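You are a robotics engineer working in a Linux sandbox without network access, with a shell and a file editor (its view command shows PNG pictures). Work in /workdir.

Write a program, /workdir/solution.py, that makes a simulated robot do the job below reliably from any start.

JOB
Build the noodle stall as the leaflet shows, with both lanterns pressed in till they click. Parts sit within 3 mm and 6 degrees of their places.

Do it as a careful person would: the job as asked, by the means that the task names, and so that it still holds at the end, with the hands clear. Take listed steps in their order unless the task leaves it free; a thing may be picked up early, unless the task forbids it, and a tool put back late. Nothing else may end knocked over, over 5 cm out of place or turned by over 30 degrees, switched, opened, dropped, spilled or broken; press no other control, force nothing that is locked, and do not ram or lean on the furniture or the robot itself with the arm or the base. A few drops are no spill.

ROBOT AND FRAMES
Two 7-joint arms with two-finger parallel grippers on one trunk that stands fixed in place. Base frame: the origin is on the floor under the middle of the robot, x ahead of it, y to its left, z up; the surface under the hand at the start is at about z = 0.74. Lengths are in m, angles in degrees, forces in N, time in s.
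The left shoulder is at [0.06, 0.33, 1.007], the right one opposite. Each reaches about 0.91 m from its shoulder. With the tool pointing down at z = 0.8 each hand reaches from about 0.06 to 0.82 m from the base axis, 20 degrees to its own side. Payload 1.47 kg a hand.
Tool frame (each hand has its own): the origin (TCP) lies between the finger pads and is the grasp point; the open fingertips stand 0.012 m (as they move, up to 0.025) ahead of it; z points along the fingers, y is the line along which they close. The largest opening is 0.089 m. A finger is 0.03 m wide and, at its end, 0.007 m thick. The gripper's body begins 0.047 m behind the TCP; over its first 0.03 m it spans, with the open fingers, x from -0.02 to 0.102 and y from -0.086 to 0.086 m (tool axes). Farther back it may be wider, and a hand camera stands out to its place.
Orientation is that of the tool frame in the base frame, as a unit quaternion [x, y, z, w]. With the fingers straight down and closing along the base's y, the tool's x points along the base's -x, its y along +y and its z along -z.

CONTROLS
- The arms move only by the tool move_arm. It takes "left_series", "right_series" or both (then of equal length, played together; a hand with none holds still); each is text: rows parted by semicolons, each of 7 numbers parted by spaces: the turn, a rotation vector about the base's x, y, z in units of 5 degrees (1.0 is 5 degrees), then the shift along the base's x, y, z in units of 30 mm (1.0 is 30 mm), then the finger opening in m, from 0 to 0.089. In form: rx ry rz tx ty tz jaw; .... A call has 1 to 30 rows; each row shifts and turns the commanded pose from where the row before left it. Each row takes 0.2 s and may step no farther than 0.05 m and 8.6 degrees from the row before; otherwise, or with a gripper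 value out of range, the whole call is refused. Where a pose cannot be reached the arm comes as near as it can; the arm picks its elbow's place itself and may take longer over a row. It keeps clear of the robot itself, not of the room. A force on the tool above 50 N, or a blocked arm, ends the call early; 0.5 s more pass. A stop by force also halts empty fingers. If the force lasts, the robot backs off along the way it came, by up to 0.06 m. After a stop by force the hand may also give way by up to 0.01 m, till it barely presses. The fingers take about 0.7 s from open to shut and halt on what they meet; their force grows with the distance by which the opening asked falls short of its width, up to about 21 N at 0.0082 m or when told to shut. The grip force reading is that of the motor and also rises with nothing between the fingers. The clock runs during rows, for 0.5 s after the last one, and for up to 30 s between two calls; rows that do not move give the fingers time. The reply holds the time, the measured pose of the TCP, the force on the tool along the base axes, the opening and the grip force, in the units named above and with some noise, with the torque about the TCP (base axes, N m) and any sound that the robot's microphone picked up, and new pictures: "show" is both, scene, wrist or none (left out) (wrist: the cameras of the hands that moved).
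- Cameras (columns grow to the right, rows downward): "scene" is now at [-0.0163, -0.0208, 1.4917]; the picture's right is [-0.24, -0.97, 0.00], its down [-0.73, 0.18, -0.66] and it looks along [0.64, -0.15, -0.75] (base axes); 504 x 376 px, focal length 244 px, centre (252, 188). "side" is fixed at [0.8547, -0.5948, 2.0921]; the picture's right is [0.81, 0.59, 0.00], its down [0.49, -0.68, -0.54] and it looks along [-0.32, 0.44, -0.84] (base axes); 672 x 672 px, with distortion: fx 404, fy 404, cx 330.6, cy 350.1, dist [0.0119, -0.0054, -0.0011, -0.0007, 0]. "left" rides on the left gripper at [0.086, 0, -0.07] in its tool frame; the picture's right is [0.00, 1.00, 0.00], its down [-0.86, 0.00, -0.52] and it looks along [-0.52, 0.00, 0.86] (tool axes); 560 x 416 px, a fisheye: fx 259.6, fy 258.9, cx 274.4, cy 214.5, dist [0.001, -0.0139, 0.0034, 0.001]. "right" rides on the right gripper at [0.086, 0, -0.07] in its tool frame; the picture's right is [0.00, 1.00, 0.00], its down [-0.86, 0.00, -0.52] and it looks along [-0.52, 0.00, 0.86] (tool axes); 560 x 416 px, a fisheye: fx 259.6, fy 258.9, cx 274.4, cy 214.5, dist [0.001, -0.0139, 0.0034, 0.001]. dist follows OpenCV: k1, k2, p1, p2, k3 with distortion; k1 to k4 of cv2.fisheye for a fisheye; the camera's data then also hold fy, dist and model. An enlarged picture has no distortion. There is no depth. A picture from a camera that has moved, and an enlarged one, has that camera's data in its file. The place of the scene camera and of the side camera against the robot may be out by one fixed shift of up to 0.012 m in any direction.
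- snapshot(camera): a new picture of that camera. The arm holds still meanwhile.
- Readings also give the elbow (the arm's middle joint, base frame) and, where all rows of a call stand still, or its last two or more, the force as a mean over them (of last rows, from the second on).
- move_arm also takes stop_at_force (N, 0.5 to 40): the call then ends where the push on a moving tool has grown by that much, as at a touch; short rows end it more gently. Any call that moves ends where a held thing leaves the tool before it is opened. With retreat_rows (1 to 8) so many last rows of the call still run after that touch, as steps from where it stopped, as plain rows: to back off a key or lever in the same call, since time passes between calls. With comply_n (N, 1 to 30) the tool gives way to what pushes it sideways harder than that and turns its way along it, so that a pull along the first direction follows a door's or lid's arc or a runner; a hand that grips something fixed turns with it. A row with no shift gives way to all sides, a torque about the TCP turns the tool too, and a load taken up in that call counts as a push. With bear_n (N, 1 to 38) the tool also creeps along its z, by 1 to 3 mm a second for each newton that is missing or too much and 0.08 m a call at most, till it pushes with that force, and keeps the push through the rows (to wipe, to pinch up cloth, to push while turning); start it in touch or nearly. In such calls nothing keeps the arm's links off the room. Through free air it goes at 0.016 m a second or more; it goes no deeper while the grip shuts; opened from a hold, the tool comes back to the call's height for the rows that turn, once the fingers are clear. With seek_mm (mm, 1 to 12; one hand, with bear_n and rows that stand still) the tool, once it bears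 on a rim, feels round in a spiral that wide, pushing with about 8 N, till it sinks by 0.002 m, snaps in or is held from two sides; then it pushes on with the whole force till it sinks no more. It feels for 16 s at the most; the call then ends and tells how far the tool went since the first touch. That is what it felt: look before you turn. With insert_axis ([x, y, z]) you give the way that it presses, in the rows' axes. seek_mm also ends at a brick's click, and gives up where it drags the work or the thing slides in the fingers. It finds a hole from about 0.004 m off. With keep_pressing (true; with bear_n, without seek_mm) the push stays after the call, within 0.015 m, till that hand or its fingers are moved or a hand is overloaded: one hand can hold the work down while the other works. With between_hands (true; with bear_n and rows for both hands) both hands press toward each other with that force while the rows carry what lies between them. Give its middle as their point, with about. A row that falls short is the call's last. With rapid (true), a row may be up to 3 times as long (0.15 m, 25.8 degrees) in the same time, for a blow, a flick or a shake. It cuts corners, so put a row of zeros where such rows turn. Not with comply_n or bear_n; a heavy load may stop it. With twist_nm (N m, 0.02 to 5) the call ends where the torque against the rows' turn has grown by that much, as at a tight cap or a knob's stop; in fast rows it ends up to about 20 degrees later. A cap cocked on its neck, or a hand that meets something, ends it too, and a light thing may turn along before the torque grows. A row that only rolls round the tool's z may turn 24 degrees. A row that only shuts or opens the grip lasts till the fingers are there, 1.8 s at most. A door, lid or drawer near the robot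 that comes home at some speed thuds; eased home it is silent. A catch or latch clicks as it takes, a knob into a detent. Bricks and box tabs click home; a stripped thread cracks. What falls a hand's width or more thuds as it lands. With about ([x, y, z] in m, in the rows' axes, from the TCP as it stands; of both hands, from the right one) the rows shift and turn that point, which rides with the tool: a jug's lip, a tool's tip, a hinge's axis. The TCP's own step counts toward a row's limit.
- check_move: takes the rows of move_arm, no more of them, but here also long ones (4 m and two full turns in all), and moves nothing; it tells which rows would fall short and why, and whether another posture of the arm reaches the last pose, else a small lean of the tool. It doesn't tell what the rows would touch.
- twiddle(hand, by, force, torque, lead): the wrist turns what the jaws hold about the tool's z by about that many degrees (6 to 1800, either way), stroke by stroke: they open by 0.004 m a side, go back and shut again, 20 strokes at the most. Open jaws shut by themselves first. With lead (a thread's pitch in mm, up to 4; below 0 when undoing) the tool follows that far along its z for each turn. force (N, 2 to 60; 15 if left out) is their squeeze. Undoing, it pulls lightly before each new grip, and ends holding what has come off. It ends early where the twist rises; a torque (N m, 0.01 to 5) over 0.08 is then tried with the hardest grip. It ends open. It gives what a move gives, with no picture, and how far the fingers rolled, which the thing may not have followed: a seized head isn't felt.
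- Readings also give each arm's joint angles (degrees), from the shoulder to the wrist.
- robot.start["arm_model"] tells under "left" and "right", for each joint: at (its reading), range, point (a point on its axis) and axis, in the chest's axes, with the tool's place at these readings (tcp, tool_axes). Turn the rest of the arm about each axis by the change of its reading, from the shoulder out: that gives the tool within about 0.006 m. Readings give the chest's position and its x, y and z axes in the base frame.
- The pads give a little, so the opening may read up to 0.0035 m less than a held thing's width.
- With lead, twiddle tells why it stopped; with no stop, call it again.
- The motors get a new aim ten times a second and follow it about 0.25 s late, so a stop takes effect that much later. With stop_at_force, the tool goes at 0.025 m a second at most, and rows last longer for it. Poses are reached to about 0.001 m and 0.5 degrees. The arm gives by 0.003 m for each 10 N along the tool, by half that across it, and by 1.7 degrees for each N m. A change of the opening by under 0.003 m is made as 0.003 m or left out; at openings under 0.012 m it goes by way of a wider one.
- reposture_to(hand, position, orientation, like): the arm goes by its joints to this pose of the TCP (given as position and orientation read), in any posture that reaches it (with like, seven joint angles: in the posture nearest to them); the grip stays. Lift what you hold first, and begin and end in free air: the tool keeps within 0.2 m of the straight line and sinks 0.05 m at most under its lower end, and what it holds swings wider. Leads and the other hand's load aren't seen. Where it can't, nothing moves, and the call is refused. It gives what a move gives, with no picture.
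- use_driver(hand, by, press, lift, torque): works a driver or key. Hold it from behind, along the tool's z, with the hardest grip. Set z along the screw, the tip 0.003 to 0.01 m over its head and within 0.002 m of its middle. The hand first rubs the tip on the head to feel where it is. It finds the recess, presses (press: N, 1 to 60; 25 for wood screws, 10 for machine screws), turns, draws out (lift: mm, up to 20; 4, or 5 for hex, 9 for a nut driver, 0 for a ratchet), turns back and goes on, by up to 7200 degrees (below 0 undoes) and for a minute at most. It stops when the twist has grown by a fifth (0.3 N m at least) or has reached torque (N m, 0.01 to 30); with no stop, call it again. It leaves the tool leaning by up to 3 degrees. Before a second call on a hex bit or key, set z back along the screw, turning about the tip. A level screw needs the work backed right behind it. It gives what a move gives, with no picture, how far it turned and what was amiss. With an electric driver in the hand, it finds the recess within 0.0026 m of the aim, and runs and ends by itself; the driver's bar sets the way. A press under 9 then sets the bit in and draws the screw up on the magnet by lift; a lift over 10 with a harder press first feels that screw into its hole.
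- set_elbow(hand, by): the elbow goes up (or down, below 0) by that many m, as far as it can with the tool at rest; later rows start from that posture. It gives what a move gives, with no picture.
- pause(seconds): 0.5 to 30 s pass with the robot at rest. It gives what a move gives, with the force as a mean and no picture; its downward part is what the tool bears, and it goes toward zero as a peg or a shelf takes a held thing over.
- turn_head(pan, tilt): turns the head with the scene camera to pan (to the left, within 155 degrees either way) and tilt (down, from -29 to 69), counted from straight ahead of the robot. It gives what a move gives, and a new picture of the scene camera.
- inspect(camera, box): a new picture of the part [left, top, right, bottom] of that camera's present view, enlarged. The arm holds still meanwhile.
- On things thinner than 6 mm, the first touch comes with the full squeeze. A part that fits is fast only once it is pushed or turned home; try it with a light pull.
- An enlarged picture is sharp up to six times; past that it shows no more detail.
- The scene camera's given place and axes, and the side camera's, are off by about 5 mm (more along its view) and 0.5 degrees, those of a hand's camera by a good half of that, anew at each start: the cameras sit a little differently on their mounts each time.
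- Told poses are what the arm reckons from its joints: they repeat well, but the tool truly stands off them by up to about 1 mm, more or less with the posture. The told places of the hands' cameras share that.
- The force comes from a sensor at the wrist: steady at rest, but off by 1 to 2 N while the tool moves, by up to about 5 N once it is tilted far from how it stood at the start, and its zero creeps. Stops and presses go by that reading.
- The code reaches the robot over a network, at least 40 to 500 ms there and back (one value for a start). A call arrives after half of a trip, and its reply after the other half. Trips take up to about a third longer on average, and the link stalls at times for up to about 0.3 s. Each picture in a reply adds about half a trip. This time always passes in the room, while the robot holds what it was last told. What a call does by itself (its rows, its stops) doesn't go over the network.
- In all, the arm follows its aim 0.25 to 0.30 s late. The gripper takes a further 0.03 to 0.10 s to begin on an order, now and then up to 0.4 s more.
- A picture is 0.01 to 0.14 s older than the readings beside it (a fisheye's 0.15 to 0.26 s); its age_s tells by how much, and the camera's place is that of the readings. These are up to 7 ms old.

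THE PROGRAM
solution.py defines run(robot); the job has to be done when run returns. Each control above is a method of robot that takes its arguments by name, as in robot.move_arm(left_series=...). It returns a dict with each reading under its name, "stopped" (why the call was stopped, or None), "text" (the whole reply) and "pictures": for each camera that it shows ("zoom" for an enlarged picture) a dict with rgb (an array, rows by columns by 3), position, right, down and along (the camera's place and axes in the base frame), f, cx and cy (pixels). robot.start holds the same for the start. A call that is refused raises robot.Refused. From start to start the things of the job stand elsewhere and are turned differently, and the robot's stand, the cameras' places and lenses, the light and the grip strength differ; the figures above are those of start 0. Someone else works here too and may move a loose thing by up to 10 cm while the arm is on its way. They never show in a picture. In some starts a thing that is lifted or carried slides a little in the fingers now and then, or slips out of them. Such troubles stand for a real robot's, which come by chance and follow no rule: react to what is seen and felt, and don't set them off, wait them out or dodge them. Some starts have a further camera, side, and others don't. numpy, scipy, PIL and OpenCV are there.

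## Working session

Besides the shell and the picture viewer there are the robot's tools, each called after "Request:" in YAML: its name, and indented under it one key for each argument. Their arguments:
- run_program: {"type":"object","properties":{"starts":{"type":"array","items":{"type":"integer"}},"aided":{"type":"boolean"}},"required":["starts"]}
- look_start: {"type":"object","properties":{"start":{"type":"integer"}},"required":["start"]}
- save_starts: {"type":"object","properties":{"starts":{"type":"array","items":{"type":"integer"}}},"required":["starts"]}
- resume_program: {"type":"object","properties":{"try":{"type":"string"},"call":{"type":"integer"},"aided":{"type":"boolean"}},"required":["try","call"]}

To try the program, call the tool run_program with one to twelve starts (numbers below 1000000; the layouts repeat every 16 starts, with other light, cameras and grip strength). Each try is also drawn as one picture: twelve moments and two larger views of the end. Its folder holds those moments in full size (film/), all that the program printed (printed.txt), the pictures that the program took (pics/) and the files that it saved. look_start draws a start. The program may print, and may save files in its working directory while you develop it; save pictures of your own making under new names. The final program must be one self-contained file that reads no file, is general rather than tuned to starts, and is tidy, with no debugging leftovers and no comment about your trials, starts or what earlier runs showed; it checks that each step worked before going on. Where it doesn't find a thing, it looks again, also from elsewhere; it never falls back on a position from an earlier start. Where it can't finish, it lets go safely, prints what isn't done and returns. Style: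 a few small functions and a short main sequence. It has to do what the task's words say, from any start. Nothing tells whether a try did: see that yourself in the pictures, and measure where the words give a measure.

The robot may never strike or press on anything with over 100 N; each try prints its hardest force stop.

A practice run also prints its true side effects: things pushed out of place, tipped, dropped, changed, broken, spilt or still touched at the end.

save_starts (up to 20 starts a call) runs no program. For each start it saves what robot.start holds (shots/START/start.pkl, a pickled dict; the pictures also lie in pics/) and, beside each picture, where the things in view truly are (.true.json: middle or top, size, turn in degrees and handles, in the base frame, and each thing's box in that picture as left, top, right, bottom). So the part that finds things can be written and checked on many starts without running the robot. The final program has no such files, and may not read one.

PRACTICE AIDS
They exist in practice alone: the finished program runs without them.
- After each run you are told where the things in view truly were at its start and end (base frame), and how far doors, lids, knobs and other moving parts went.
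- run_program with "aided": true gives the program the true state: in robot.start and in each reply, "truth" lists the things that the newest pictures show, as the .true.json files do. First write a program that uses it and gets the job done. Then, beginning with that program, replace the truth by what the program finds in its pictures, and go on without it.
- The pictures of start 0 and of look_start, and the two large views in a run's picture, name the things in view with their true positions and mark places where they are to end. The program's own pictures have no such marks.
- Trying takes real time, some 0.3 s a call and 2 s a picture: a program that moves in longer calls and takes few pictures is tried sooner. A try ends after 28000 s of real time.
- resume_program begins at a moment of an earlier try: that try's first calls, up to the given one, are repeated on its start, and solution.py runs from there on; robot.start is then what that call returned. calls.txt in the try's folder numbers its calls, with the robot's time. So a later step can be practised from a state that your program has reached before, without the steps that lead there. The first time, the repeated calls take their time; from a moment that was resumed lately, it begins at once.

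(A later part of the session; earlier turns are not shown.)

```bash
cd /workdir; for d in runs/041_*; do echo == $d; grep -E "TROUBLE|DONE|dab|tap" $d/debug.txt | cut -c1-170 | head -40; done | head -150
```

```text
== runs/041_start52
[250|111]   DONE counter block foot [-0.51  0.56 -0.13] rot [-0.07  0.45  0.04]
[307|149]   DONE stool foot [-0.01  0.11  0.78] rot [-0.1   0.4  -0.04]
[357|181]   DONE stool foot [ 0.45 -0.51  0.84] rot [-0.29 -0.58  0.12]
[379|189]   TROUBLE the stool slipped out of the fingers
[447|228]   DONE stool foot [0.19 0.04 0.85] rot [ 0.32 -0.41 -0.09]
[571|284]   DONE menu wall foot [ 0.78 -0.19  1.55] rot [-0.2   0.38  0.31]
[633|327]   DONE window wall foot [-2.03 -0.01  0.7 ] rot [-0.34  1.91  0.63]
[697|371]   DONE window wall foot [-1.07  0.11  0.57] rot [-0.11  1.33  0.5 ]
[763|412]   DONE post foot [-0.24  0.65 -0.67] rot [0.03 0.   0.11]
[818|449]   DONE post foot [-0.73  3.13 -0.04] rot [1.32 0.2  0.04]
[868|486]   DONE post foot [-0.05 -0.33  0.32] rot [ 0.08 -0.07  0.06]
[922|524]   DONE post foot [ 0.43 -0.38  0.27] rot [-0.21 -0.17 -0.01]
[1011|583]   DONE counter plank foot [-0.54  0.3  -0.05] rot [-0.01 -0.21  0.24]
[1056|613]   DONE pot foot [-0.27  0.82  0.62] rot [ 0.03  0.09 -0.1 ]
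[1125|654]   DONE lantern foot [0.06 0.01 0.29] rot [ 0.02 -0.22 -0.04]
[1271|727]   DONE lantern foot [0.17 0.01 0.25] rot [-0.05  0.01 -0.04]
[1339|765]   DONE gable beam foot [ 0.18 -0.16  0.35] rot [-0.08 -0.27 -0.1 ]
[1389|800]   DONE gable beam foot [0.03 0.05 0.17] rot [-0.22 -0.51 -0.09]
[1440|838]   DONE curtain foot [ 1.2  -0.27  0.74] rot [-0.11 -0.53  0.04]
[1563|899]   DONE roof foot [0.56 1.27 0.03] rot [ 0.22  0.07 -0.09]
[1618|937]   DONE sign foot [0.5  2.53 1.19] rot [ 0.37 -0.27  0.08]
== runs/041_start53
[256|111]   DONE counter block foot [ 0.4   0.35 -0.34] rot [0.   0.12 0.13]
[329|147]   DONE stool foot [-0.18  0.25  0.61] rot [0.02 0.03 0.08]
[390|178]   DONE stool foot [-0.19 -0.12  0.88] rot [-0.3  -0.12  0.12]
[463|222]   DONE stool foot [ 0.51 -0.12  0.58] rot [-0.22 -0.26 -0.07]
[536|262]   DONE menu wall foot [0.25 0.25 0.86] rot [-0.14  0.5   0.38]
[592|299]   DONE window wall foot [-0.27  0.3   0.06] rot [ 0.11  0.51 -0.36]
[655|342]   DONE window wall foot [-0.85  0.06  0.28] rot [-0.27  0.67  0.42]
[717|379]   DONE post foot [-0.14  0.12 -0.32] rot [-0.05 -0.13 -0.06]
[774|418]   DONE post foot [-0.03  3.32 -0.1 ] rot [1.34 0.05 0.04]
[826|455]   DONE post foot [-0.12  0.49  0.46] rot [ 0.29  0.06 -0.02]
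[877|491]   DONE post foot [ 0.59 -0.81  0.14] rot [-0.44 -0.25  0.08]
[956|536]   DONE counter plank foot [-0.27 -1.22 -0.1 ] rot [-0.03  0.08 -0.16]
[1018|574]   DONE pot foot [-0.08 -1.12  0.23] rot [0.16 0.14 0.09]
[1088|614]   DONE lantern foot [ 0.13 -0.13  0.21] rot [-0.01 -0.05 -0.01]
[1232|683]   DONE lantern foot [0.02 0.   0.22] rot [-0.08  0.06 -0.11]
[1300|722]   DONE gable beam foot [-0.12  0.18  0.08] rot [ 0.09 -0.05 -0.11]
[1355|760]   DONE gable beam foot [-0.08 -0.3   0.04] rot [ 0.04 -0.12  0.12]
[1406|796]   DONE curtain foot [0.74 0.74 0.67] rot [-0.12 -0.38 -0.13]
[1455|826]   DONE roof foot [ 0.55 -0.61 -0.14] rot [ 0.04 -0.02 -0.03]
[1509|863]   DONE sign foot [0.26 0.27 0.44] rot [ 0.25  0.04 -0.  ]
== runs/041_start54
[234|107]   DONE counter block foot [ 0.37 -0.18 -0.31] rot [-0.    0.19 -0.05]
[285|144]   DONE stool foot [-0.02  0.41  0.69] rot [ 0.15  0.05 -0.03]
[331|174]   DONE stool foot [ 0.62 -0.45  0.72] rot [-0.42 -0.59  0.03]
[360|184]   TROUBLE the stool slipped out of the fingers
[475|244]   DONE stool foot [0.25 0.29 0.71] rot [ 0.13 -0.11 -0.11]
[544|281]   DONE menu wall foot [0.67 0.34 0.18] rot [-0.12 -0.57  0.11]
[604|323]   DONE window wall foot [-0.89  0.11  0.42] rot [0.92 0.68 0.84]
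[655|360]   DONE window wall foot [ 0.21 -0.33  0.21] rot [-0.15  0.04 -0.02]
[713|398]   DONE post foot [ 0.23  0.06 -0.28] rot [-0.17 -0.11 -0.06]
[771|438]   DONE post foot [-0.29  2.56 -0.1 ] rot [ 0.95 -0.01  0.03]
[817|475]   DONE post foot [-0.05 -0.25  0.23] rot [ 0.12 -0.08 -0.01]
[864|510]   DONE post foot [-0.06 -0.57  0.04] rot [-0.37 -0.05  0.07]
[928|554]   DONE counter plank foot [-0.65  0.14 -0.09] rot [-0.03  0.07  0.04]
[1045|614]   DONE pot foot [0.06 0.14 0.15] rot [ 0.04 -0.16  0.04]
[1178|682]   DONE lantern foot [ 0.04 -0.03  0.32] rot [-0.02 -0.19  0.07]
[1316|750]   DONE lantern foot [ 0.15 -0.01  0.2 ] rot [ 0.   -0.15 -0.03]
[1410|810]   DONE gable beam foot [0.18 0.22 0.19] rot [-0.02 -0.32  0.38]
[1458|846]   DONE gable beam foot [-0.02  0.52 -0.03] rot [-0.03 -0.49  0.07]
[1508|884]   DONE curtain foot [0.98 0.75 0.61] rot [0.03 0.53 0.18]
[1563|919]   DONE roof foot [0.91 0.1  0.47] rot [-0.04 -0.23  0.07]
[1623|954]   DONE sign foot [ 0.63 -0.11  1.46] rot [-0.84  0.13  0.08]
== runs/041_start55
[216|108]   DONE counter block foot [-0.08 -0.44 -0.25] rot [-0.03  0.41 -0.16]
[258|139]   DONE stool foot [-0.36 -0.37  0.76] rot [-0.04  0.56  0.03]
[355|193]   DONE stool foot [-0.58  0.45  0.91] rot [0.01 0.08 0.02]
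[525|283]   DONE stool foot [ 0.17 -0.23  0.78] rot [ 0.18 -0.36 -0.05]
[584|323]   DONE menu wall foot [ 1.79 -0.97  1.32] rot [-1.4   0.26  0.68]
[668|380]   DONE window wall foot [-0.66  0.22  0.38] rot [-0.21  1.34  0.41]
[722|424]   DONE window wall foot [-0.71 -0.21  0.67] rot [0.06 1.9  0.93]
[772|463]   DONE post foot [0.35 0.52 1.29] rot [ 0.29 -0.38 -0.06]
[821|501]   DONE post foot [0.1  1.46 0.45] rot [ 0.76 -0.22 -0.03]
[865|539]   DONE post foot [-0.23  0.77  0.91] rot [ 0.11 -0.08  0.02]
[912|577]   DONE post foot [-0.48  0.29 -0.4 ] rot [ 0.82  0.67 -0.06]
[969|619]   DONE counter plank foot [ 0.11  0.7  -0.06] rot [ 0.07 -0.27  0.06]
[1013|651]   DONE pot foot [0.6  1.28 0.33] rot [ 0.03  0.22 -0.06]
[1076|694]   DONE lantern foot [ 0.34 -0.06  0.19] rot [ 0.08 -0.22 -0.08]
[1208|765]   DONE lantern foot [0.05 0.03 0.31] rot [-0.05 -0.09  0.05]
[1268|806]   DONE gable beam foot [-0.25 -0.05  0.62] rot [0.16 0.01 0.28]
[1312|843]   DONE gable beam foot [-0.01  0.1  -0.02] rot [-0.12 -0.53  0.18]
[1353|880]   DONE curtain foot [1.   0.3  0.59] rot [-0.11 -0.29 -0.05]
[1405|915]   DONE roof foot [-1.42  0.75  1.24] rot [0.36 1.01 0.03]
[1462|952]   DONE sign foot [1.03 1.6  2.06] rot [ 0.33 -0.34 -0.14]
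== runs/041_start64
[224|111]   DONE counter block foot [-0.26 -0.51 -0.13] rot [-0.1   0.34  0.23]
[272|149]   DONE stool foot [-0.65  0.2   0.69] rot [-0.01  0.58  0.02]
[311|179]   DONE stool foot [-0.69 -0.02  0.66] rot [-0.04  0.5  -0.08]
[413|232]   DONE stool foot [-0.04  0.48  0.64] rot [0.19 0.44 0.  ]
[468|270]   DONE menu wall foot [-0.08  0.05  0.43] rot [ 0.35 -1.19  0.27]
[524|313]   DONE window wall foot [-0.77  0.27  0.08] rot [ 0.17  0.18 -0.03]
[577|355]   DONE window wall foot [-0.93  0.26  0.29] rot [0.22 0.64 0.03]
[629|392]   DONE post foot [ 0.35 -0.02 -0.11] rot [-0.27 -0.05 -0.02]
[676|429]   DONE post foot [ 0.01  2.04 -0.28] rot [ 0.77 -0.05  0.05]
[721|466]   DONE post foot [ 0.1  -0.05  0.43] rot [ 0.09 -0.03 -0.1 ]
[843|533]   DONE post foot [0.07 0.14 0.08] rot [-0.07  0.26 -0.07]
[938|585]   DONE counter plank foot [ 0.27  0.47 -0.06] rot [ 0.02  0.02 -0.16]
[977|617]   DONE pot foot [0.75 0.89 0.32] rot [-0.08  0.24  0.08]
[1030|649]   DONE lantern foot [ 0.15 -0.07  0.24] rot [ 0.03 -0.17  0.05]
[1072|662]   TROUBLE the lantern slipped out of the fingers
[1162|717]   DONE lantern foot [0.   0.12 0.34] rot [-0.07 -0.01 -0.07]
[1215|754]   DONE gable beam foot [0.15 0.04 0.29] rot [ 0.1  -0.19  0.03]
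[1257|789]   DONE gable beam foot [ 0.22  0.31 -0.03] rot [-0.02 -0.54  0.07]
[1297|824]   DONE curtain foot [1.58 0.46 0.47] rot [ 0.04 -0.15  0.09]
[1404|883]   DONE roof foot [-0.07  0.19 -0.07] rot [-0.09  0.1   0.1 ]
[1446|918]   DONE sign foot [0.14 0.83 1.56] rot [ 1.12 -0.09  0.26]
```

```bash
cd /workdir; cat src/a_geometry.py src/b_kit.py
```

```text
"""Build the noodle stall in the leaflet's order.

Every part has a model made of convex solids. Parts are found by their colours, measured by
fitting the model's edges to the hand cameras' pictures, and put in with guarded moves.
Lengths are in mm, angles in degrees, and poses are 4 x 4 matrices.
"""
from collections import namedtuple
from contextlib import suppress
from functools import cached_property, lru_cache
from itertools import cycle, product

import cv2
import numpy as np
from numpy.linalg import inv, norm
from scipy.spatial import ConvexHull
from scipy.spatial.transform import Rotation

X, Y, Z = np.eye(3)


class Trouble(Exception):
    """A step did not work."""


class DeadEnd(Exception):
    """Trying again will not help."""


# ---------------------------------------------------------------- poses and solids

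def first(entry):
    return entry[0]


def dot(a, b):
    return np.einsum("...i,...i", a, b)


def unit(v):
    return v / np.sqrt(dot(v, v) + 1e-30)[..., None]


def pose(at=(0, 0, 0), turn=(0, 0, 0)):
    """Pose from a position and a rotation vector; stacks of them give a stack of poses."""
    at, turn = np.broadcast_arrays(np.asarray(at, float), np.asarray(turn, float))
    T = np.zeros(at.shape[:-1] + (4, 4))
    turns = Rotation.from_rotvec(turn.reshape(-1, 3).copy(), degrees=True)
    T[..., :3, :3] = turns.as_matrix().reshape(at.shape + (3,))
    T[..., :3, 3], T[..., 3, 3] = at, 1
    return T


def spins(angles):
    return pose(turn=np.multiply.outer(angles, Z))


def rotvec(T):
    return Rotation.from_matrix(T[..., :3, :3]).as_rotvec(degrees=True)


def angle(a, b):
    return np.degrees(np.arctan2(norm(np.cross(a, b), axis=-1), dot(a, b)))


def swing(a, b):
    """Rotation vector of the shortest turn from direction a to direction b."""
    return unit(np.cross(a, b) + 1e-7 * np.cross(a, X + 2 * Y)) * angle(a, b)[..., None]


def carry(T, points):
    moved = np.atleast_2d(points) @ np.swapaxes(T[..., :3, :3], -1, -2) + T[..., None, :3, 3]
    return moved[..., 0, :] if np.ndim(points) == 1 else moved


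def raised(T, height):
    return pose(np.multiply.outer(height, Z)) @ T


def along_edges(edges, step):
    """Evenly spaced points on the edges, and the edges' directions there."""
    ways = edges[:, 1] - edges[:, 0]
    ends = np.cumsum(norm(ways, axis=1))
    marks = np.arange(step / 2, ends[-1] if len(ends) else 0, step)
    i = np.searchsorted(ends, marks)
    return edges[i, 1] - unit(ways[i]) * (ends[i] - marks)[:, None], unit(ways[i])


class Solid:
    """A convex solid lofted through rings. An edge is two ends and two face normals."""

    def __init__(self, colour, *rings):
        v = np.array(rings, float)
        w = np.roll(v, -1, 1)
        sides = unit(np.cross((w - v)[:-1] + (w - v)[1:], np.diff(v + w, axis=0)))
        caps = unit(np.cross(v, w).sum(1))[:, None].repeat(v.shape[1], 1)
        faces = np.concatenate([-caps[:1], sides, caps[-1:]])
        around = np.stack([v, w, faces[:-1], faces[1:]], 2)
        lengthwise = np.stack([v[:-1], v[1:], sides, np.roll(sides, 1, 1)], 2)
        self.colour, self.corners = colour, v.reshape(-1, 3)
        self.edges = np.concatenate([around, lengthwise]).reshape(-1, 4, 3)
        self.hull = ConvexHull(self.corners)
        self.planes = np.unique(self.hull.equations.round(5), axis=0)
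        self.centre = self.corners.mean(0)
        self.radius = norm(self.corners - self.centre, axis=1).max()

    def depth(self, points):
        """How far inside the solid each point lies."""
        return -(points @ self.planes[:, :3].T + self.planes[:, 3]).max(-1)

    def hides(self, points, eye):
        outside = points @ self.planes[:, :3].T + self.planes[:, 3] + 0.3
        slope = (eye - points) @ self.planes[:, :3].T
        crossing = -outside / np.where(slope == 0, 1e-9, slope)
        return np.where(slope < 0, crossing, 0).max(1) < np.where(slope >= 0, crossing, 1).min(1)

    def mesh(self, step):
        """Points all over the surface, about this far apart."""
        points = []
        for triangle in self.corners[self.hull.simplices]:
            count = int(2 * np.ptp(triangle, axis=0).max() / step) + 1
            a, b = np.array([ab for ab in product(range(count + 1), repeat=2) if sum(ab) <= count]).T / count
            points.append(np.c_[a, b, 1 - a - b] @ triangle)
        points = np.concatenate(points)
        return points[np.unique((points / step).round(), axis=0, return_index=True)[1]]

    def skin(self, area):
        """Points strewn over the surface, one for each such area, and their normals."""
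        rng = np.random.default_rng(0)
        triangles = self.corners[self.hull.simplices]
        sizes = norm(np.cross(*(triangles[:, 1:] - triangles[:, :1]).swapaxes(0, 1)), axis=1) / 2
        i = np.searchsorted(np.cumsum(sizes), np.arange(area / 2, sizes.sum(), area))
        weights = rng.dirichlet(np.ones(3), len(i))
        return (triangles[i] * weights[..., None]).sum(1), self.hull.equations[i, :3]


class Shape:
    """Solids, with the outlines of holes and prints (marks) on their faces, and the prints' colour (ink)."""

    def __init__(self, *solids, marks=(), ink=None):
        facing = [0 * m + 0.9 * unit(np.cross(m, np.roll(m, -1, 0)).sum(0)) for m in marks]
        rims = [np.stack([m, np.roll(m, -1, 0), normal, normal], 1) for m, normal in zip(marks, facing)]
        self.solids = solids
        self.edges = np.concatenate([s.edges for s in solids] + rims)
        self.corners = np.concatenate([s.corners for s in solids])
        area = sum(s.hull.area for s in solids) / 300
        skins = [s.skin(area) for s in solids]
        self.skin, self.normals = (np.concatenate(column) for column in zip(*skins))
        self.colours = np.repeat([s.colour for s in solids], [len(p) for p, _ in skins])
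        for mark in marks if ink else ():
            self.colours[((self.skin > mark.min(0) - 0.5) & (self.skin < mark.max(0) + 0.5)).all(1)] = ink

    @cached_property
    def outline(self):
        """Points on the corners, edges and faces, close enough together that no part can pass between them."""
        sharp = self.edges[dot(self.edges[:, 2], self.edges[:, 3]) < 0.85]
        points = np.concatenate([self.corners, along_edges(sharp, 5)[0], *(s.mesh(s.radius ** 0.5) for s in self.solids)])
        return points[np.max([s.depth(points) for s in self.solids], 0) < 0.5]

    def contains(self, points, margin=0):
        return any((s.depth(points) > -margin).any() for s in self.solids)


def circle(radius, z, x=0, y=0):
    a = np.radians(np.arange(0, 360, 15))
    return np.c_[np.cos(a), np.sin(a), 0 * a] * radius + (x, y, z)


def oblong(dx, dy, z, x=0, y=0):
    return np.array([(-1, -1, 0), (1, -1, 0), (1, 1, 0), (-1, 1, 0)]) * (dx / 2, dy / 2, 0) + (x, y, z)


def box(colour, dx, dy, bottom, top, x=0, y=0):
    return Solid(colour, oblong(dx, dy, bottom, x, y), oblong(dx, dy, top, x, y))


def lathe(colour, *profile, x=0, y=0):
    return Solid(colour, *(circle(radius, z, x, y) for radius, z in profile))


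def sheet(colour, thickness, *outline):
    """A flat piece standing across x, from its outline in (y, z)."""
    return Solid(colour, *([(x, y, z) for y, z in outline] for x in (-thickness / 2, thickness / 2)))


def beam(colour, length, *outline):
    """A piece lying along y, from its outline in (x, z)."""
    return Solid(colour, *([(x, y, z) for x, z in outline] for y in (length / 2, -length / 2)))


# ---------------------------------------------------------------- the kit

WOOD, BROWN, BLUE, RED, TEAL, BLACK, WHITE, MAT, PALE, CARD, KNOWN = range(11)
MAT_TOP, TABLE_TOP = -18, -27
PAIR = (-1, 1)


class Kind:
    """A sort of part. It stands on its origin and is gripped across its x axis at its hub.

    colour    what it is searched by
    bites     how far the fingertips may pass the hub, best first
    shifts    how far along y from the hub it may be gripped
    asides    how far from the middle of the pads the hub may lie
    sink      how far it goes down from meeting the stall until it is seated
    turns     the turns about z that leave it the same
    downs     its directions that can point down when it lies about, the steadiest first
    tips      directions that may point down when it is let go, for it to tip over from there
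    bearer    the sort of part that it rests on, if that is not the base
    holds     other places (y, z) and directions across which it can be gripped to move it aside or hand it over
    twin      whether only the bevels at its foot tell it from itself upside down
    lead      how far it is tilted about x as it goes in
    play      how far to the side of its seat it may seem to be when it is in
    squeeze   how much narrower than it the fingers are told to shut
    """

    def __init__(self, name, shape, colour, hub=0, width=0, bites=(), shifts=(0,), asides=(0,), sink=12,
                 turns=(0, 180), downs=(-Z, X), tips=(), bearer=None, holds=(), twin=False, lead=0, play=4, squeeze=99):
        self.name, self.shape, self.colour, self.hub, self.width = name, shape, colour, hub * Z, width
        self.bites, self.shifts, self.asides, self.holds, self.squeeze = bites, shifts, asides, holds, squeeze
        self.sink, self.bearer, self.twin, self.lead, self.play = sink, bearer, twin, lead, play
        self.middle = hub * Z if len(turns) > 2 else shape.skin.mean(0)
        self.turns, self.round = spins(turns), len(turns) > 2
        self.rests = [self.stand(self.face(down)) for down in downs]
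        self.leans = [self.stand(carry(pose(turn=tilt * Y), -Z)) for tilt in (-70, -45, -20, 20, 45, 70)]
        self.stages = [(T, T) for T in self.rests[:2]] + [(self.stand(down), self.rests[0]) for down in tips]

    def face(self, down):
        """The normal of the side on which it comes to rest when that direction is turned down."""
        planes = ConvexHull(self.shape.corners).equations
        clearance = -(planes[:, :3] @ self.shape.skin.mean(0) + planes[:, 3])
        return planes[np.argmax(planes[:, :3] @ down / clearance), :3]

    def stand(self, down):
        """Its pose on a level floor at z = 0, with that direction down and its middle over the origin."""
        T = pose(turn=swing(down, -Z)) @ pose(-self.middle)
        return raised(T, -carry(T, self.shape.corners)[:, 2].min())


def card(colour, length, height, prints, ink):
    """A piece of card with prints, outlined as (z, y), on its front (-x) and upside down on its back."""
    y, faces = length / 2, [pose(-2 * X, -90 * Y), pose((2, 0, height), 90 * Y)]
    return Shape(sheet(colour, 4, (2 - y, 0), (y - 2, 0), (y, 2), (y, height), (-y, height), (-y, 2)),
                 marks=[carry(face, outline) for outline in prints for face in faces], ink=ink)


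def rails(x, y, length, gap):
    return [box(WOOD, 6, length, MAT_TOP, MAT_TOP + 12.5, x + side * (gap + 6) / 2, y) for side in PAIR]


def bushing(x, y, radius):
    return lathe(WOOD, (radius, MAT_TOP), (radius, MAT_TOP + 12), x=x, y=y)


ANY = range(0, 360, 15)
STOOL = Kind("stool", Shape(lathe(WOOD, (4, 0), (5, 1), (5, 32)),
                            lathe(BLUE, (12, 32), (12, 40.4), (10.6, 42))),
             BLUE, 36.5, 24, (8, 5, 3), asides=(0, -7, 7), turns=ANY, downs=(X, Z, -Z), tips=[X + Z / 2],
             holds=[(0, 22, X), (0, 14, X), (0, 5, X)])
LANTERN = Kind("lantern", Shape(lathe(WOOD, (2, 0), (3, 1.2), (3, 12)), lathe(BLACK, (5.5, 12), (5.5, 16)),
                                lathe(BLACK, (3.25, 16), (3.25, 46)), lathe(BLACK, (6, 78), (6, 81)),
                                lathe(RED, (6, 46), (9.9, 49.1), (10.5, 50.2), (11.95, 56), (11.95, 68),
                                      (10.5, 73.8), (9.9, 74.9), (6, 78))),
               RED, 62, 24, (10, 7, 4), asides=(0, -7, 7), turns=ANY, downs=(X,), squeeze=5.5,
               holds=[(0, 22, X), (0, 14, X), (0, 6, X)])
POST = Kind("post", Shape(lathe(WOOD, (4.5, 0), (6, 1.5), (6, 124)), lathe(WOOD, (3.5, 124), (3.5, 134), (1.9, 136))),
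            WOOD, 110, 12, (22, 10, 4), asides=(0, -7, 7, -11, 11), turns=ANY, downs=(X,), holds=[(0, 62, X), (0, 20, X)])
BLOCK = Kind("counter block", Shape(Solid(BROWN, oblong(19, 129, 0), oblong(22, 132, 1.5), oblong(22, 132, 52))),
             BROWN, 42, 22, (12, 6), (0, -15, 15), holds=list(product((-58, 58), [26], (X, Z))), twin=True)
PLANK = Kind("counter plank", Shape(box(WOOD, 36, 188, 0, 7),
                                    marks=[circle(11.5, 7), circle(6.75, 7, y=80), circle(6.75, 7, y=-80)]),
             WOOD, 3.5, 36, (7.5, 4.5), (0, -20, 20), sink=72, downs=(-Z,), bearer=POST, lead=1.5)
POT = Kind("pot", Shape(lathe(BLACK, (10, 0), (11, 1), (11, 22)), lathe(WOOD, (12, 22), (12, 24), (3, 27)),
                        lathe(WOOD, (3, 27), (3, 31))),
           (WOOD, BLACK), 22, 24, (10, 6, 3), asides=(0, -7, 7), sink=7, turns=ANY, bearer=PLANK)
GABLE = Kind("gable beam", Shape(sheet(BROWN, 14, (-54, 16), (54, 16), (54, 27.7), (0, 50.4), (-54, 27.7)),
                                 box(BROWN, 14, 112.4, 0, 16),
                                 *(box(BROWN, 14, 7.7, 0, 6, y=side * 60.05) for side in PAIR),
                                 *(box(BROWN, 14, 5.1, 0, 16, y=side * 66.45) for side in PAIR)),
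             BROWN, 34, 14, (12, 6), (0, -12, 12), bearer=POST, holds=[(-44, 16, Z), (44, 16, Z)])
CURTAIN = Kind("curtain", Shape(box(WOOD, 5.8, 186.5, 30, 42), box(BLACK, 2, 139, 0, 30)),
               WOOD, 36, 6, (9, 5), (0, -15, 15), sink=10, turns=(0,), downs=(X, -X), bearer=GABLE,
               holds=[(-88, 36, Z), (88, 36, Z)])
ROOF = Kind("roof", Shape(beam(TEAL, 200, (-72, 3.6), (-72, 0), (0, 30.2), (0, 33.8)),
                          beam(TEAL, 200, (0, 33.8), (0, 30.2), (72, 0), (72, 3.6)),
                          box(BROWN, 14, 200, 30.6, 49.3), marks=[oblong(4.5, 85.2, 49.3)]),
            TEAL, 42, 14, (8, 5, 2), (0, -20, 20), sink=18, turns=(0,), downs=(-Z,), bearer=GABLE, play=2.5)
MENU = Kind("menu wall", card(CARD, 136, 108, [oblong(37.3, 12.8, 0, 78.4, 17.73 * (i - 2.5)) for i in range(6)], PALE),
            (WOOD, PALE), 98, 4, (15, 8), (0, -15, 15), turns=(0,), downs=(X,), twin=True, lead=1.2,
            holds=[(51 * a, 54 + 37 * b, unit(Y - a * b * Z)) for a in PAIR for b in PAIR])
WINDOW = Kind("window wall", card(CARD, 64, 78, [oblong(13.5, 14.8, 0, z, y) for z in (33.7, 48.7, 63.7)
                                                 for y in (-15.9, 0, 15.9)], PALE),
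              (WOOD, PALE, WHITE), 68, 4, (15, 8), (0, -22, 22), downs=(X,), twin=True, lead=2.4,
              holds=[(0, 10, Y), (0, 30, Y), (-22, 39, Z), (22, 39, Z)])
SIGN = Kind("sign", card(PALE, 84, 42, [circle(1, 0) * (6, 7.7, 0) + (24, -26.7, 0)], RED),
            (PALE, WHITE, BLACK), 32, 4, (12, 6), (0, -18, 18), sink=9, turns=(0,), downs=(X,), bearer=ROOF,
            holds=[(-34, 21, Z), (34, 21, Z), (0, 10, Y)], twin=True, lead=2)

# The base and the bench round it, measured from the middle of the four post holes.
PLATE = box(WOOD, 170, 200, MAT_TOP, 0, x=-20)
BASE = Kind("base", Shape(PLATE, marks=[
    *(circle(6.2, 0, x, y) for x in (-48, 48) for y in (-80, 80)),
    *(circle(5.2, 0, -87, y) for y in (-46, 0, 46)), *(circle(3.15, 0, -87, y) for y in (-86, 86)),
    *(oblong(65.1, 4.4, 0, 5, y) for y in (-80, 80)), oblong(4.4, 137.1, 0, 48), oblong(23.2, 133.2, 0, -48)]),
    WOOD, turns=(0,), downs=(-Z,))
BENCH = Kind("bench", Shape(
    box(MAT, 327, 836, TABLE_TOP, MAT_TOP, x=-75.5),
    *(box(WOOD, 48, 8, MAT_TOP, -8, -210, y) for y in (-40, 50)),
    *rails(-163, -270, 111, 3), *rails(-115, 300, 110, 4.5), *rails(-211, 300, 68, 4.5),
    *rails(-163, 250, 50, 4.5), *rails(-163, 350, 50, 4.5),
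    *(bushing(55, y, 12) for y in (-165, -225, -285, -345)), *(bushing(-5, y, 11) for y in (-165, -225, -285)),
    bushing(-5, -345, 9), bushing(-65, -345, 9),
    box(BLUE, 280, 270, TABLE_TOP, 80, 245, -490), box(WHITE, 1200, 100, TABLE_TOP, 2000, 0, -675)), MAT)
BASE_ON_MAT = Kind("base", Shape(PLATE, *(box(MAT, 170, 40, TABLE_TOP, MAT_TOP, -20, y) for y in (-125, 125))),
                   WOOD, turns=(0,), downs=(-Z,))
LEAFLET = Kind("leaflet", Shape(beam(WHITE, 420, (0, 0), (130, 0), (125.5, 269))), WHITE, turns=(0,), downs=(-Z,))

# What is packed: in a rack (x, y, z) or loose (None).
PACKED = [(ROOF, None), (BLOCK, None), *[(GABLE, None)] * 2, *[(LANTERN, None)] * 2, *[(STOOL, None)] * 3,
          (POT, None), (PLANK, (-210, 5, -8)), (CURTAIN, (-163, -270, MAT_TOP)), (MENU, (-115, 300, MAT_TOP)),
          (SIGN, (-211, 300, MAT_TOP)), *((WINDOW, (-163, y, MAT_TOP)) for y in (250, 350)),
          *((POST, (55, y, MAT_TOP)) for y in (-165, -225, -285, -345))]

# The leaflet's steps: what goes where on the base.
STEPS = [(BLOCK, pose((-48, 0, -12))), *((STOOL, pose((-87, y, -12))) for y in (0, 46, -46)),
         (MENU, pose((48, 0, -12))), *((WINDOW, pose((5, y, -12), 90 * Z)) for y in (-80, 80)),
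         *((POST, pose((x, y, -12))) for x in (48, -48) for y in (80, -80)),
         (PLANK, pose((-48, 0, 40))),
         (POT, pose((-48, 0, 40))), *((LANTERN, pose((-87, y, -12))) for y in (86, -86)),
         *((GABLE, pose((0, y, 112), 90 * Z)) for y in (80, -80)),
         (CURTAIN, pose((-60, 0, 88))), (ROOF, pose((0, 0, 133))), (SIGN, pose((0, 0, 173.3)))]


class Thing:
    """A part, or anything else that is in the way, and where it is (None: not known)."""

    def __init__(self, kind, T=None):
        self.kind, self.shape, self.T, self.goal, self.lost = kind, kind.shape, T, None, False
        self.origin, self.detours, self.failed_takes, self.failed_puts = None, 0, [], []

    @property
    def hub(self):
        return carry(self.T, self.kind.hub)

    @property
    def corners(self):
        return carry(self.T, self.shape.corners)

    def overturned(self):
        return self.T @ pose(self.shape.corners[:, 2].max() * Z, 180 * Y)

    def aligned(self, goal):
        """Of the poses that are as good as the goal, the one nearest to the present pose."""
        choices = goal @ (spins(np.arange(0, 360, 0.25)) if self.kind.round else self.kind.turns)
        return choices[np.argmin(norm(rotvec(inv(choices) @ self.T), axis=1))]

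    def error(self, goal):
        """How far its middle is from that pose, and by how much it is turned from it."""
        offset = inv(self.aligned(goal)) @ self.T
        middle = (self.shape.corners.min(0) + self.shape.corners.max(0)) / 2
        return carry(offset, middle) - middle, norm(rotvec(offset))

    def sits(self, seat):
        """Whether it is down in that seat, as far as pictures can tell."""
        shift, turn = self.error(seat)
        return norm(shift[:2]) < self.kind.play and abs(shift[2]) < 2.8 and turn < 5
```

```bash
cd /workdir; cat src/c_vision.py
```

```text
# ---------------------------------------------------------------- seeing

# Colours as (log red/green, log blue/green).
PALETTE = [(WOOD, 0.35, -0.63), (WOOD, 0.38, -0.85), (BROWN, 0.56, -0.52), (BROWN, 0.85, -0.6),
           (RED, 1.7, -0.3), (BLUE, -0.55, 0.38), (BLUE, -0.25, 0.25), (TEAL, -0.75, -0.1), (TEAL, -0.5, -0.07),
           (WHITE, 0.05, -0.05), (MAT, -0.09, -0.14), (PALE, 0.2, -0.32)]

# How far it bears out a model's colour (row) that the picture shows another (column).
AGREEMENT = np.where(np.eye(KNOWN + 1), 1.0, -1.0 * np.isin(range(KNOWN + 1), (MAT, PALE)))
AGREEMENT[BLACK, PALE] = AGREEMENT[WOOD, PALE] = -0.5
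AGREEMENT[CARD, WOOD], AGREEMENT[CARD, PALE], AGREEMENT[PALE, WHITE] = 1, 0.5, 1

# What a colour also looks like in bright light.
LIT = {BROWN: [WOOD], CARD: [WOOD, WHITE], PALE: [WHITE]}


def camera_pose(picture):
    T = pose(np.array(picture["position"]) * 1000)
    axes = np.column_stack([picture[axis] for axis in ("right", "down", "along")])
    T[:3, :3] = Rotation.from_matrix(axes).as_matrix()
    return T


class View:
    """An enlarged picture (these have no distortion) with its camera's pose and what hangs before it."""

    def __init__(self, picture, T, screens=()):
        self.rgb, self.T, self.screens = picture["rgb"].astype(np.float32), T, list(screens)
        self.f, self.centre = picture["f"], np.array([picture["cx"], picture["cy"]]) - 0.5
        self.size = np.array(self.rgb.shape[1::-1])
        self.tones = cv2.GaussianBlur(16 * np.sqrt(self.rgb + 4), (0, 0), 0.8)

    def project(self, points, camera=None):
        local = carry(inv(self.T if camera is None else camera), points)
        return local[..., :2] / np.maximum(local[..., 2:], 1) * self.f + self.centre

    def shows(self, pixels, border=0):
        inside = (pixels >= border) & (pixels <= self.size - 1 - border)
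        return inside[..., 0] & inside[..., 1]

    def on_level(self, pixels, z):
        rays = np.c_[(pixels - self.centre) / self.f, np.ones(len(pixels))] @ self.T[:3, :3].T
        return self.T[:3, 3] + rays * (z - self.T[2, 3]) / np.minimum(rays[:, 2:], -0.01)

    @cached_property
    def names(self):
        """Each pixel's colour name."""
        smooth = cv2.GaussianBlur(self.rgb, (0, 0), 1)
        light = np.log(smooth + 6) + 0.35 * (smooth / 255) ** 4
        red, blue = light[..., 0] - light[..., 1], light[..., 2] - light[..., 1]
        nearest = np.argmin([(red - r) ** 2 + (blue - b) ** 2 for _, r, b in PALETTE], 0)
        names = np.array([name for name, _, _ in PALETTE], np.uint8)[nearest]
        bright = smooth.max(2)
        dark = bright < np.maximum(cv2.blur(bright, (25, 25)) * 0.65, np.where(names == WHITE, 70, 28))
        names[dark & np.isin(names, (WHITE, MAT, PALE))] = BLACK
        names[(bright > 210) & (names == BROWN)] = WOOD
        return names

    def colours(self, known):
        """The colour names, with KNOWN where a known thing stands that is not the mat."""
        mask = np.zeros_like(self.names)
        for thing in known + self.screens:
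            for solid in thing.shape.solids:
                corners = carry(thing.T, solid.corners)
                corners = corners[dot(corners - self.T[:3, 3], self.T[:3, 2]) > 15]
                if len(corners) and solid.colour != MAT:
                    hull = cv2.convexHull(self.project(corners).round().astype(np.int32))
                    alike = np.isin(self.names, (solid.colour, BLACK, PALE, *LIT.get(solid.colour, ())))
                    mask |= cv2.polylines(cv2.fillConvexPoly(0 * mask, hull, 1), [hull], True, 1, 4) & alike
        return np.where(mask, KNOWN, self.names)

    def contrast(self, pixels, normals, reach):
        """The strength of edges across each normal, from -reach to reach pixels."""
        line = pixels[:, None] + np.arange(-reach - 1, reach + 2)[:, None] * normals[:, None]
        aside = normals[:, None, ::-1] * (1.5, -1.5)
        tones = sum(cv2.remap(self.tones, (line + k * aside).astype(np.float32), None, cv2.INTER_LINEAR,
                              borderMode=cv2.BORDER_REPLICATE) for k in (-1, 0, 1))
        return norm(tones[:, 2:] - tones[:, :-2], axis=2) / 6


def hidden(points, eye, things):
    """Which points these things hide from the eye."""
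    result = np.zeros(len(points), bool)
    for thing in things:
        local, origin = carry(inv(thing.T), points), carry(inv(thing.T), eye)
        rays = unit(local - origin)
        for solid in thing.shape.solids:
            near = ~result & (norm(np.cross(rays, solid.centre - origin), axis=1) < solid.radius)
            if near.any() and solid.depth(origin) < 0:
                result[near] = solid.hides(local[near], origin)
    return result


def visible_edges(thing, view, others):
    """Points on the thing's edges that the view should show, and the edges' normals in the picture."""
    edges, eye = thing.shape.edges, carry(inv(thing.T), view.T[:3, 3])
    facing = dot(edges[:, 2:], unit(eye - edges[:, :1]))
    drawn = (facing.prod(1) < 0) | (facing.max(1) > 0.2) & (dot(edges[:, 2], edges[:, 3]) < 0.85)
    points, ways = along_edges(edges[drawn], 4 * norm(eye - thing.kind.hub) / view.f)
    points, ahead = carry(thing.T, points), carry(thing.T, points + ways)
    keep = view.shows(view.project(points), 5)
    keep[keep] = ~hidden(points[keep], view.T[:3, 3], [thing] + others + view.screens)
    return points[keep], unit(view.project(ahead[keep]) - view.project(points[keep]))[:, ::-1] * (1, -1)


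def nearest_edges(contrast, expected, window):
    """For each row of contrast: the offset of the edge that suits the expected one, and its strength."""
    before, peak, after = contrast[:, :-2], contrast[:, 1:-1], contrast[:, 2:]
    offsets = np.arange(peak.shape[1]) - peak.shape[1] // 2
    offsets = offsets + (0.5 * (before - after) / np.minimum(before - 2 * peak + after, -1e-6)).clip(-1, 1)
    strength = np.where((peak >= before) & (peak > after) & (peak > 2), peak / (peak + 4), 0)
    best = np.argmax(strength * np.exp(-0.5 * ((offsets - expected[:, None]) / window) ** 2), 1)
    rows = np.arange(len(best))
    return offsets[rows, best], strength[rows, best]


def best_match(contrast, jacobian, weights, spread):
    """The step within the spread that lays the most model points on edges."""
    rng, step = np.random.default_rng(0), np.zeros(len(spread))
    chosen = np.searchsorted(np.cumsum(weights), np.linspace(0, weights.sum(), 300, endpoint=False))
    strength, jacobian = (contrast / (contrast + 6))[chosen].astype(np.float32), jacobian[chosen]
    reach = strength.shape[1] // 2
    for share, blur in ((1, 2.5), (0.35, 1.5), (0.12, 0.7)):
        smooth = cv2.GaussianBlur(strength, (0, 1), blur)
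        trials = step + rng.normal(size=(3000, len(spread))) * spread * share * rng.uniform(0.1, 1.3, (3000, 1))
        columns = (trials @ jacobian.T + reach).round().clip(0, 2 * reach).astype(int)
        scores = smooth[np.arange(len(smooth)), columns].mean(1) - 0.004 * ((trials / spread) ** 2).sum(1)
        step = trials[np.argmax(scores)]
    return step


def fit(thing, views, others, spread, axes=np.eye(4), camera_spread=(0,) * 6):
    """Move the thing until its edges lie on the pictures' edges; return the share of them that do.

    spread says how far its pose may be off, in shifts along and turns about the given axes.
    With camera_spread, one correction to the views' cameras is found and applied as well.
    """
    frame = pose(thing.hub, rotvec(axes))
    spread = np.r_[spread, camera_spread].astype(float)
    basis, spread = np.eye(12)[spread > 0], spread[spread > 0]
    total = np.zeros(len(spread))

    def motions(step):
        twist = step @ basis
        return frame @ pose(twist[:3], twist[3:6]) @ inv(frame), pose(twist[6:9], twist[9:])

    nudges = [motions(step) for step in 0.1 * np.eye(len(spread))]
    for reach in (45, 8, 6):
        jacobian, contrast = [], []
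        for view in views:
            points, normals = visible_edges(thing, view, others)
            if len(points):
                pixels = view.project(points)
                jacobian.append(np.column_stack([dot(view.project(carry(move, points), view.T @ camera) - pixels,
                                                     normals) * 10 for move, camera in nudges]))
                contrast.append(view.contrast(pixels, normals, reach))
        if sum(map(len, contrast)) < 15:
            return 0.0
        weights = np.concatenate([np.full(len(rows), min(1, 100 / len(rows))) for rows in contrast])
        jacobian, contrast = np.concatenate(jacobian), np.concatenate(contrast)
        step = best_match(contrast, jacobian, weights, spread) if reach > 8 else 0 * total
        for window in (3, 2, 1.5, 1, 1):
            offsets, strength = nearest_edges(contrast, jacobian @ step, window)
            weighted = jacobian.T * strength / (1 + ((offsets - jacobian @ step) / (0.6 * window)) ** 2) ** 2
            step = np.linalg.solve(weighted @ jacobian + np.diag(spread ** -2), weighted @ offsets - total / spread ** 2)
        move, camera = motions(step)
        total, thing.T = total + step, move @ thing.T
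        for view in views:
            view.T = view.T @ camera
    return np.average((strength > 0) & (np.abs(offsets - jacobian @ step) < 1.2), weights=weights)


def measure(thing, views, others, spreads, axes=np.eye(4)):
    """Fit within the first spread; go by a wider one, and the last two views, only if that does clearly better."""
    start, best = thing.T, (-1, thing.T)
    for rank, spread in enumerate(spreads):
        if best[0] < 0.78:
            thing.T = start
            fit(thing, views[-2:] if rank else views, others, spread, axes)
            best = max(best, (fit(thing, views, others, spreads[0], axes) - 0.07 * bool(rank), thing.T), key=first)
    thing.T = best[1]
    return best[0]


def colour_fill(shape, poses, views, colours, stride=1):
    """For each pose, how well the pictures' colours bear the shape out and end where it ends, from -1 to 1."""
    gain, weight = np.zeros(len(poses)), np.full(len(poses), 10 / stride)
    for view, names in zip(views, colours):
        cameras = inv(poses) @ view.T
        pixels = view.project(shape.skin[::stride], cameras)
        facing = (unit(cameras[:, :3, 3] - shape.skin.mean(0)) @ shape.normals[::stride].T).clip(0) * view.shows(pixels)
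        seen, around = (cv2.remap(names, places.astype(np.float32), None, cv2.INTER_NEAREST, borderValue=KNOWN)
                        for places in (pixels, 2 * pixels - pixels.mean(1, keepdims=True)))
        own = shape.colours[::stride]
        gain += dot(facing, AGREEMENT[own, seen] - 0.5 * AGREEMENT[own, around].clip(0))
        weight += dot(facing, np.where(seen == KNOWN, 0.3, 1))
    return gain / weight


def patch_pixels(names, colour, widest):
    """Pixels in patches of that colour, or those colours, that are no more than so many pixels wide."""
    fitting = np.zeros(names.shape, bool)
    for name in np.atleast_1d(colour):
        _, labels, sizes, _ = cv2.connectedComponentsWithStats((names == name).astype(np.uint8))
        fitting |= (sizes[:, 2:4].max(1) < widest)[labels] & (labels > 0)
    return np.argwhere(cv2.erode(fitting.astype(np.uint8), np.ones((3, 3))))[::2, ::-1]


def guesses(kind, rests, views, colours, floor):
    """Likely poses of a loose thing that lies in one of these ways, best first.

    floor gives the height under points (NaN: not there).
    """
    rng, found, size = np.random.default_rng(0), [], np.ptp(kind.shape.corners, axis=0).max()
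    grid = size / 12 + 3
    patches = [patch_pixels(names, kind.colour, 2.5 * size * view.f / (view.T[2, 3] - floor(None)))
               for view, names in zip(views, colours)]

    def placed(rest, places):
        at = np.c_[places[:, :2], np.nan_to_num(floor(places), nan=floor(None))]
        return pose(at, places[:, 2:] * Z) @ rest

    def best_of(rest, trials, stride):
        """Of each row of trial places (x, y, yaw) the best, and its fill."""
        places = trials.reshape(-1, 3)
        fills = colour_fill(kind.shape, placed(rest, places), views, colours, stride) - np.isnan(floor(places))
        fills = fills.reshape(len(trials), -1)
        return trials[np.arange(len(trials)), fills.argmax(1)], fills.max(1)

    def improved(rest, places, share, count, stride):
        steps = rng.normal(size=(len(places), count, 3)) * (grid, grid, 12) * share * (np.arange(count) > 0)[:, None]
        return best_of(rest, places[:, None] + steps, stride)

    for rest in rests:
        height = floor(None) + carry(rest, kind.middle)[2]
        spots = np.concatenate([view.on_level(pixels, height)[:, :2] for view, pixels in zip(views, patches)])
        cells, counts = np.unique((spots[np.isfinite(floor(spots))] / grid).round(), axis=0, return_counts=True)
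        yaws = range(0, 360, 15) if abs(rest[2, 2]) < 0.99 else [0] if kind.round else range(-90, 90, 15)
        trials = np.array([[(*cell * grid, yaw) for yaw in yaws] for cell in cells[np.argsort(-counts)[:20000 // len(yaws)]]])
        if len(trials):
            places, fills = best_of(rest, trials, 5)
            places, fills = improved(rest, places[np.argsort(-fills)[:250]], 0.5, 30, 5)
            distinct = []
            for _ in range(12):
                distinct.append(places[np.argmax(fills)])
                fills[norm((places - distinct[-1]) / (grid, grid, 30), axis=1) < 1.5] = -2
            places = np.array(distinct)
            for share in (0.5, 0.2):
                places, fills = improved(rest, places, share, 120, 1)
            found += zip(fills, placed(rest, places))
    poses = [T for fill, T in sorted(found, key=first, reverse=True) if fill > 0.1]
    return [T for i, T in enumerate(poses)
            if all(norm(carry(T - other, kind.shape.corners), axis=1).max() > grid for other in poses[:i])]


def ribbing(T, views):
    """How plainly the pictures show rows of tiles on the front slope of a roof in this pose."""
    points = carry(T, [(-x, y, 33.8 - 0.42 * x) for x in range(20, 65) for y in (-60, 0, 60)])
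    contrasts = []
    for view in views:
        pixels, above = view.project(points), angle(view.T[:3, 3] - points, Z) < 45
        across = unit(view.project(points + T[:3, 0]) - pixels)
        contrasts.append(view.contrast(pixels, across, 0)[above & view.shows(pixels, 5)])
    return np.median(np.r_[np.concatenate(contrasts).ravel(), 0])


def upside_down(thing, view, others):
    """Whether the edges that tell its foot from its top show more plainly the other way up."""
    edges = [visible_edges(Thing(thing.kind, T), view, others) for T in (thing.T, thing.overturned())]
    pixels, strengths = [view.project(points) for points, _ in edges], []
    for own, other, (_, normals) in zip(pixels, pixels[::-1], edges):
        telling = norm(own[:, None] - other, axis=2).min(1) > 3
        contrast = view.contrast(own, normals, 1).max(1)[telling]
        strengths.append(np.sum(contrast / (contrast + 6)) / (len(contrast) + 1))
    return strengths[1] > strengths[0] + 0.05


def best_fit(kind, poses, views, spread, least):
    """Fit from each of these poses; the best outcome, or None if too few edges bear it out."""
    trials = [Thing(kind, T) for T in poses]
    supports = [fit(trial, views, [], spread) for trial in trials]
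    return trials[np.argmax(supports)].T if max(supports, default=0) > least else None
```

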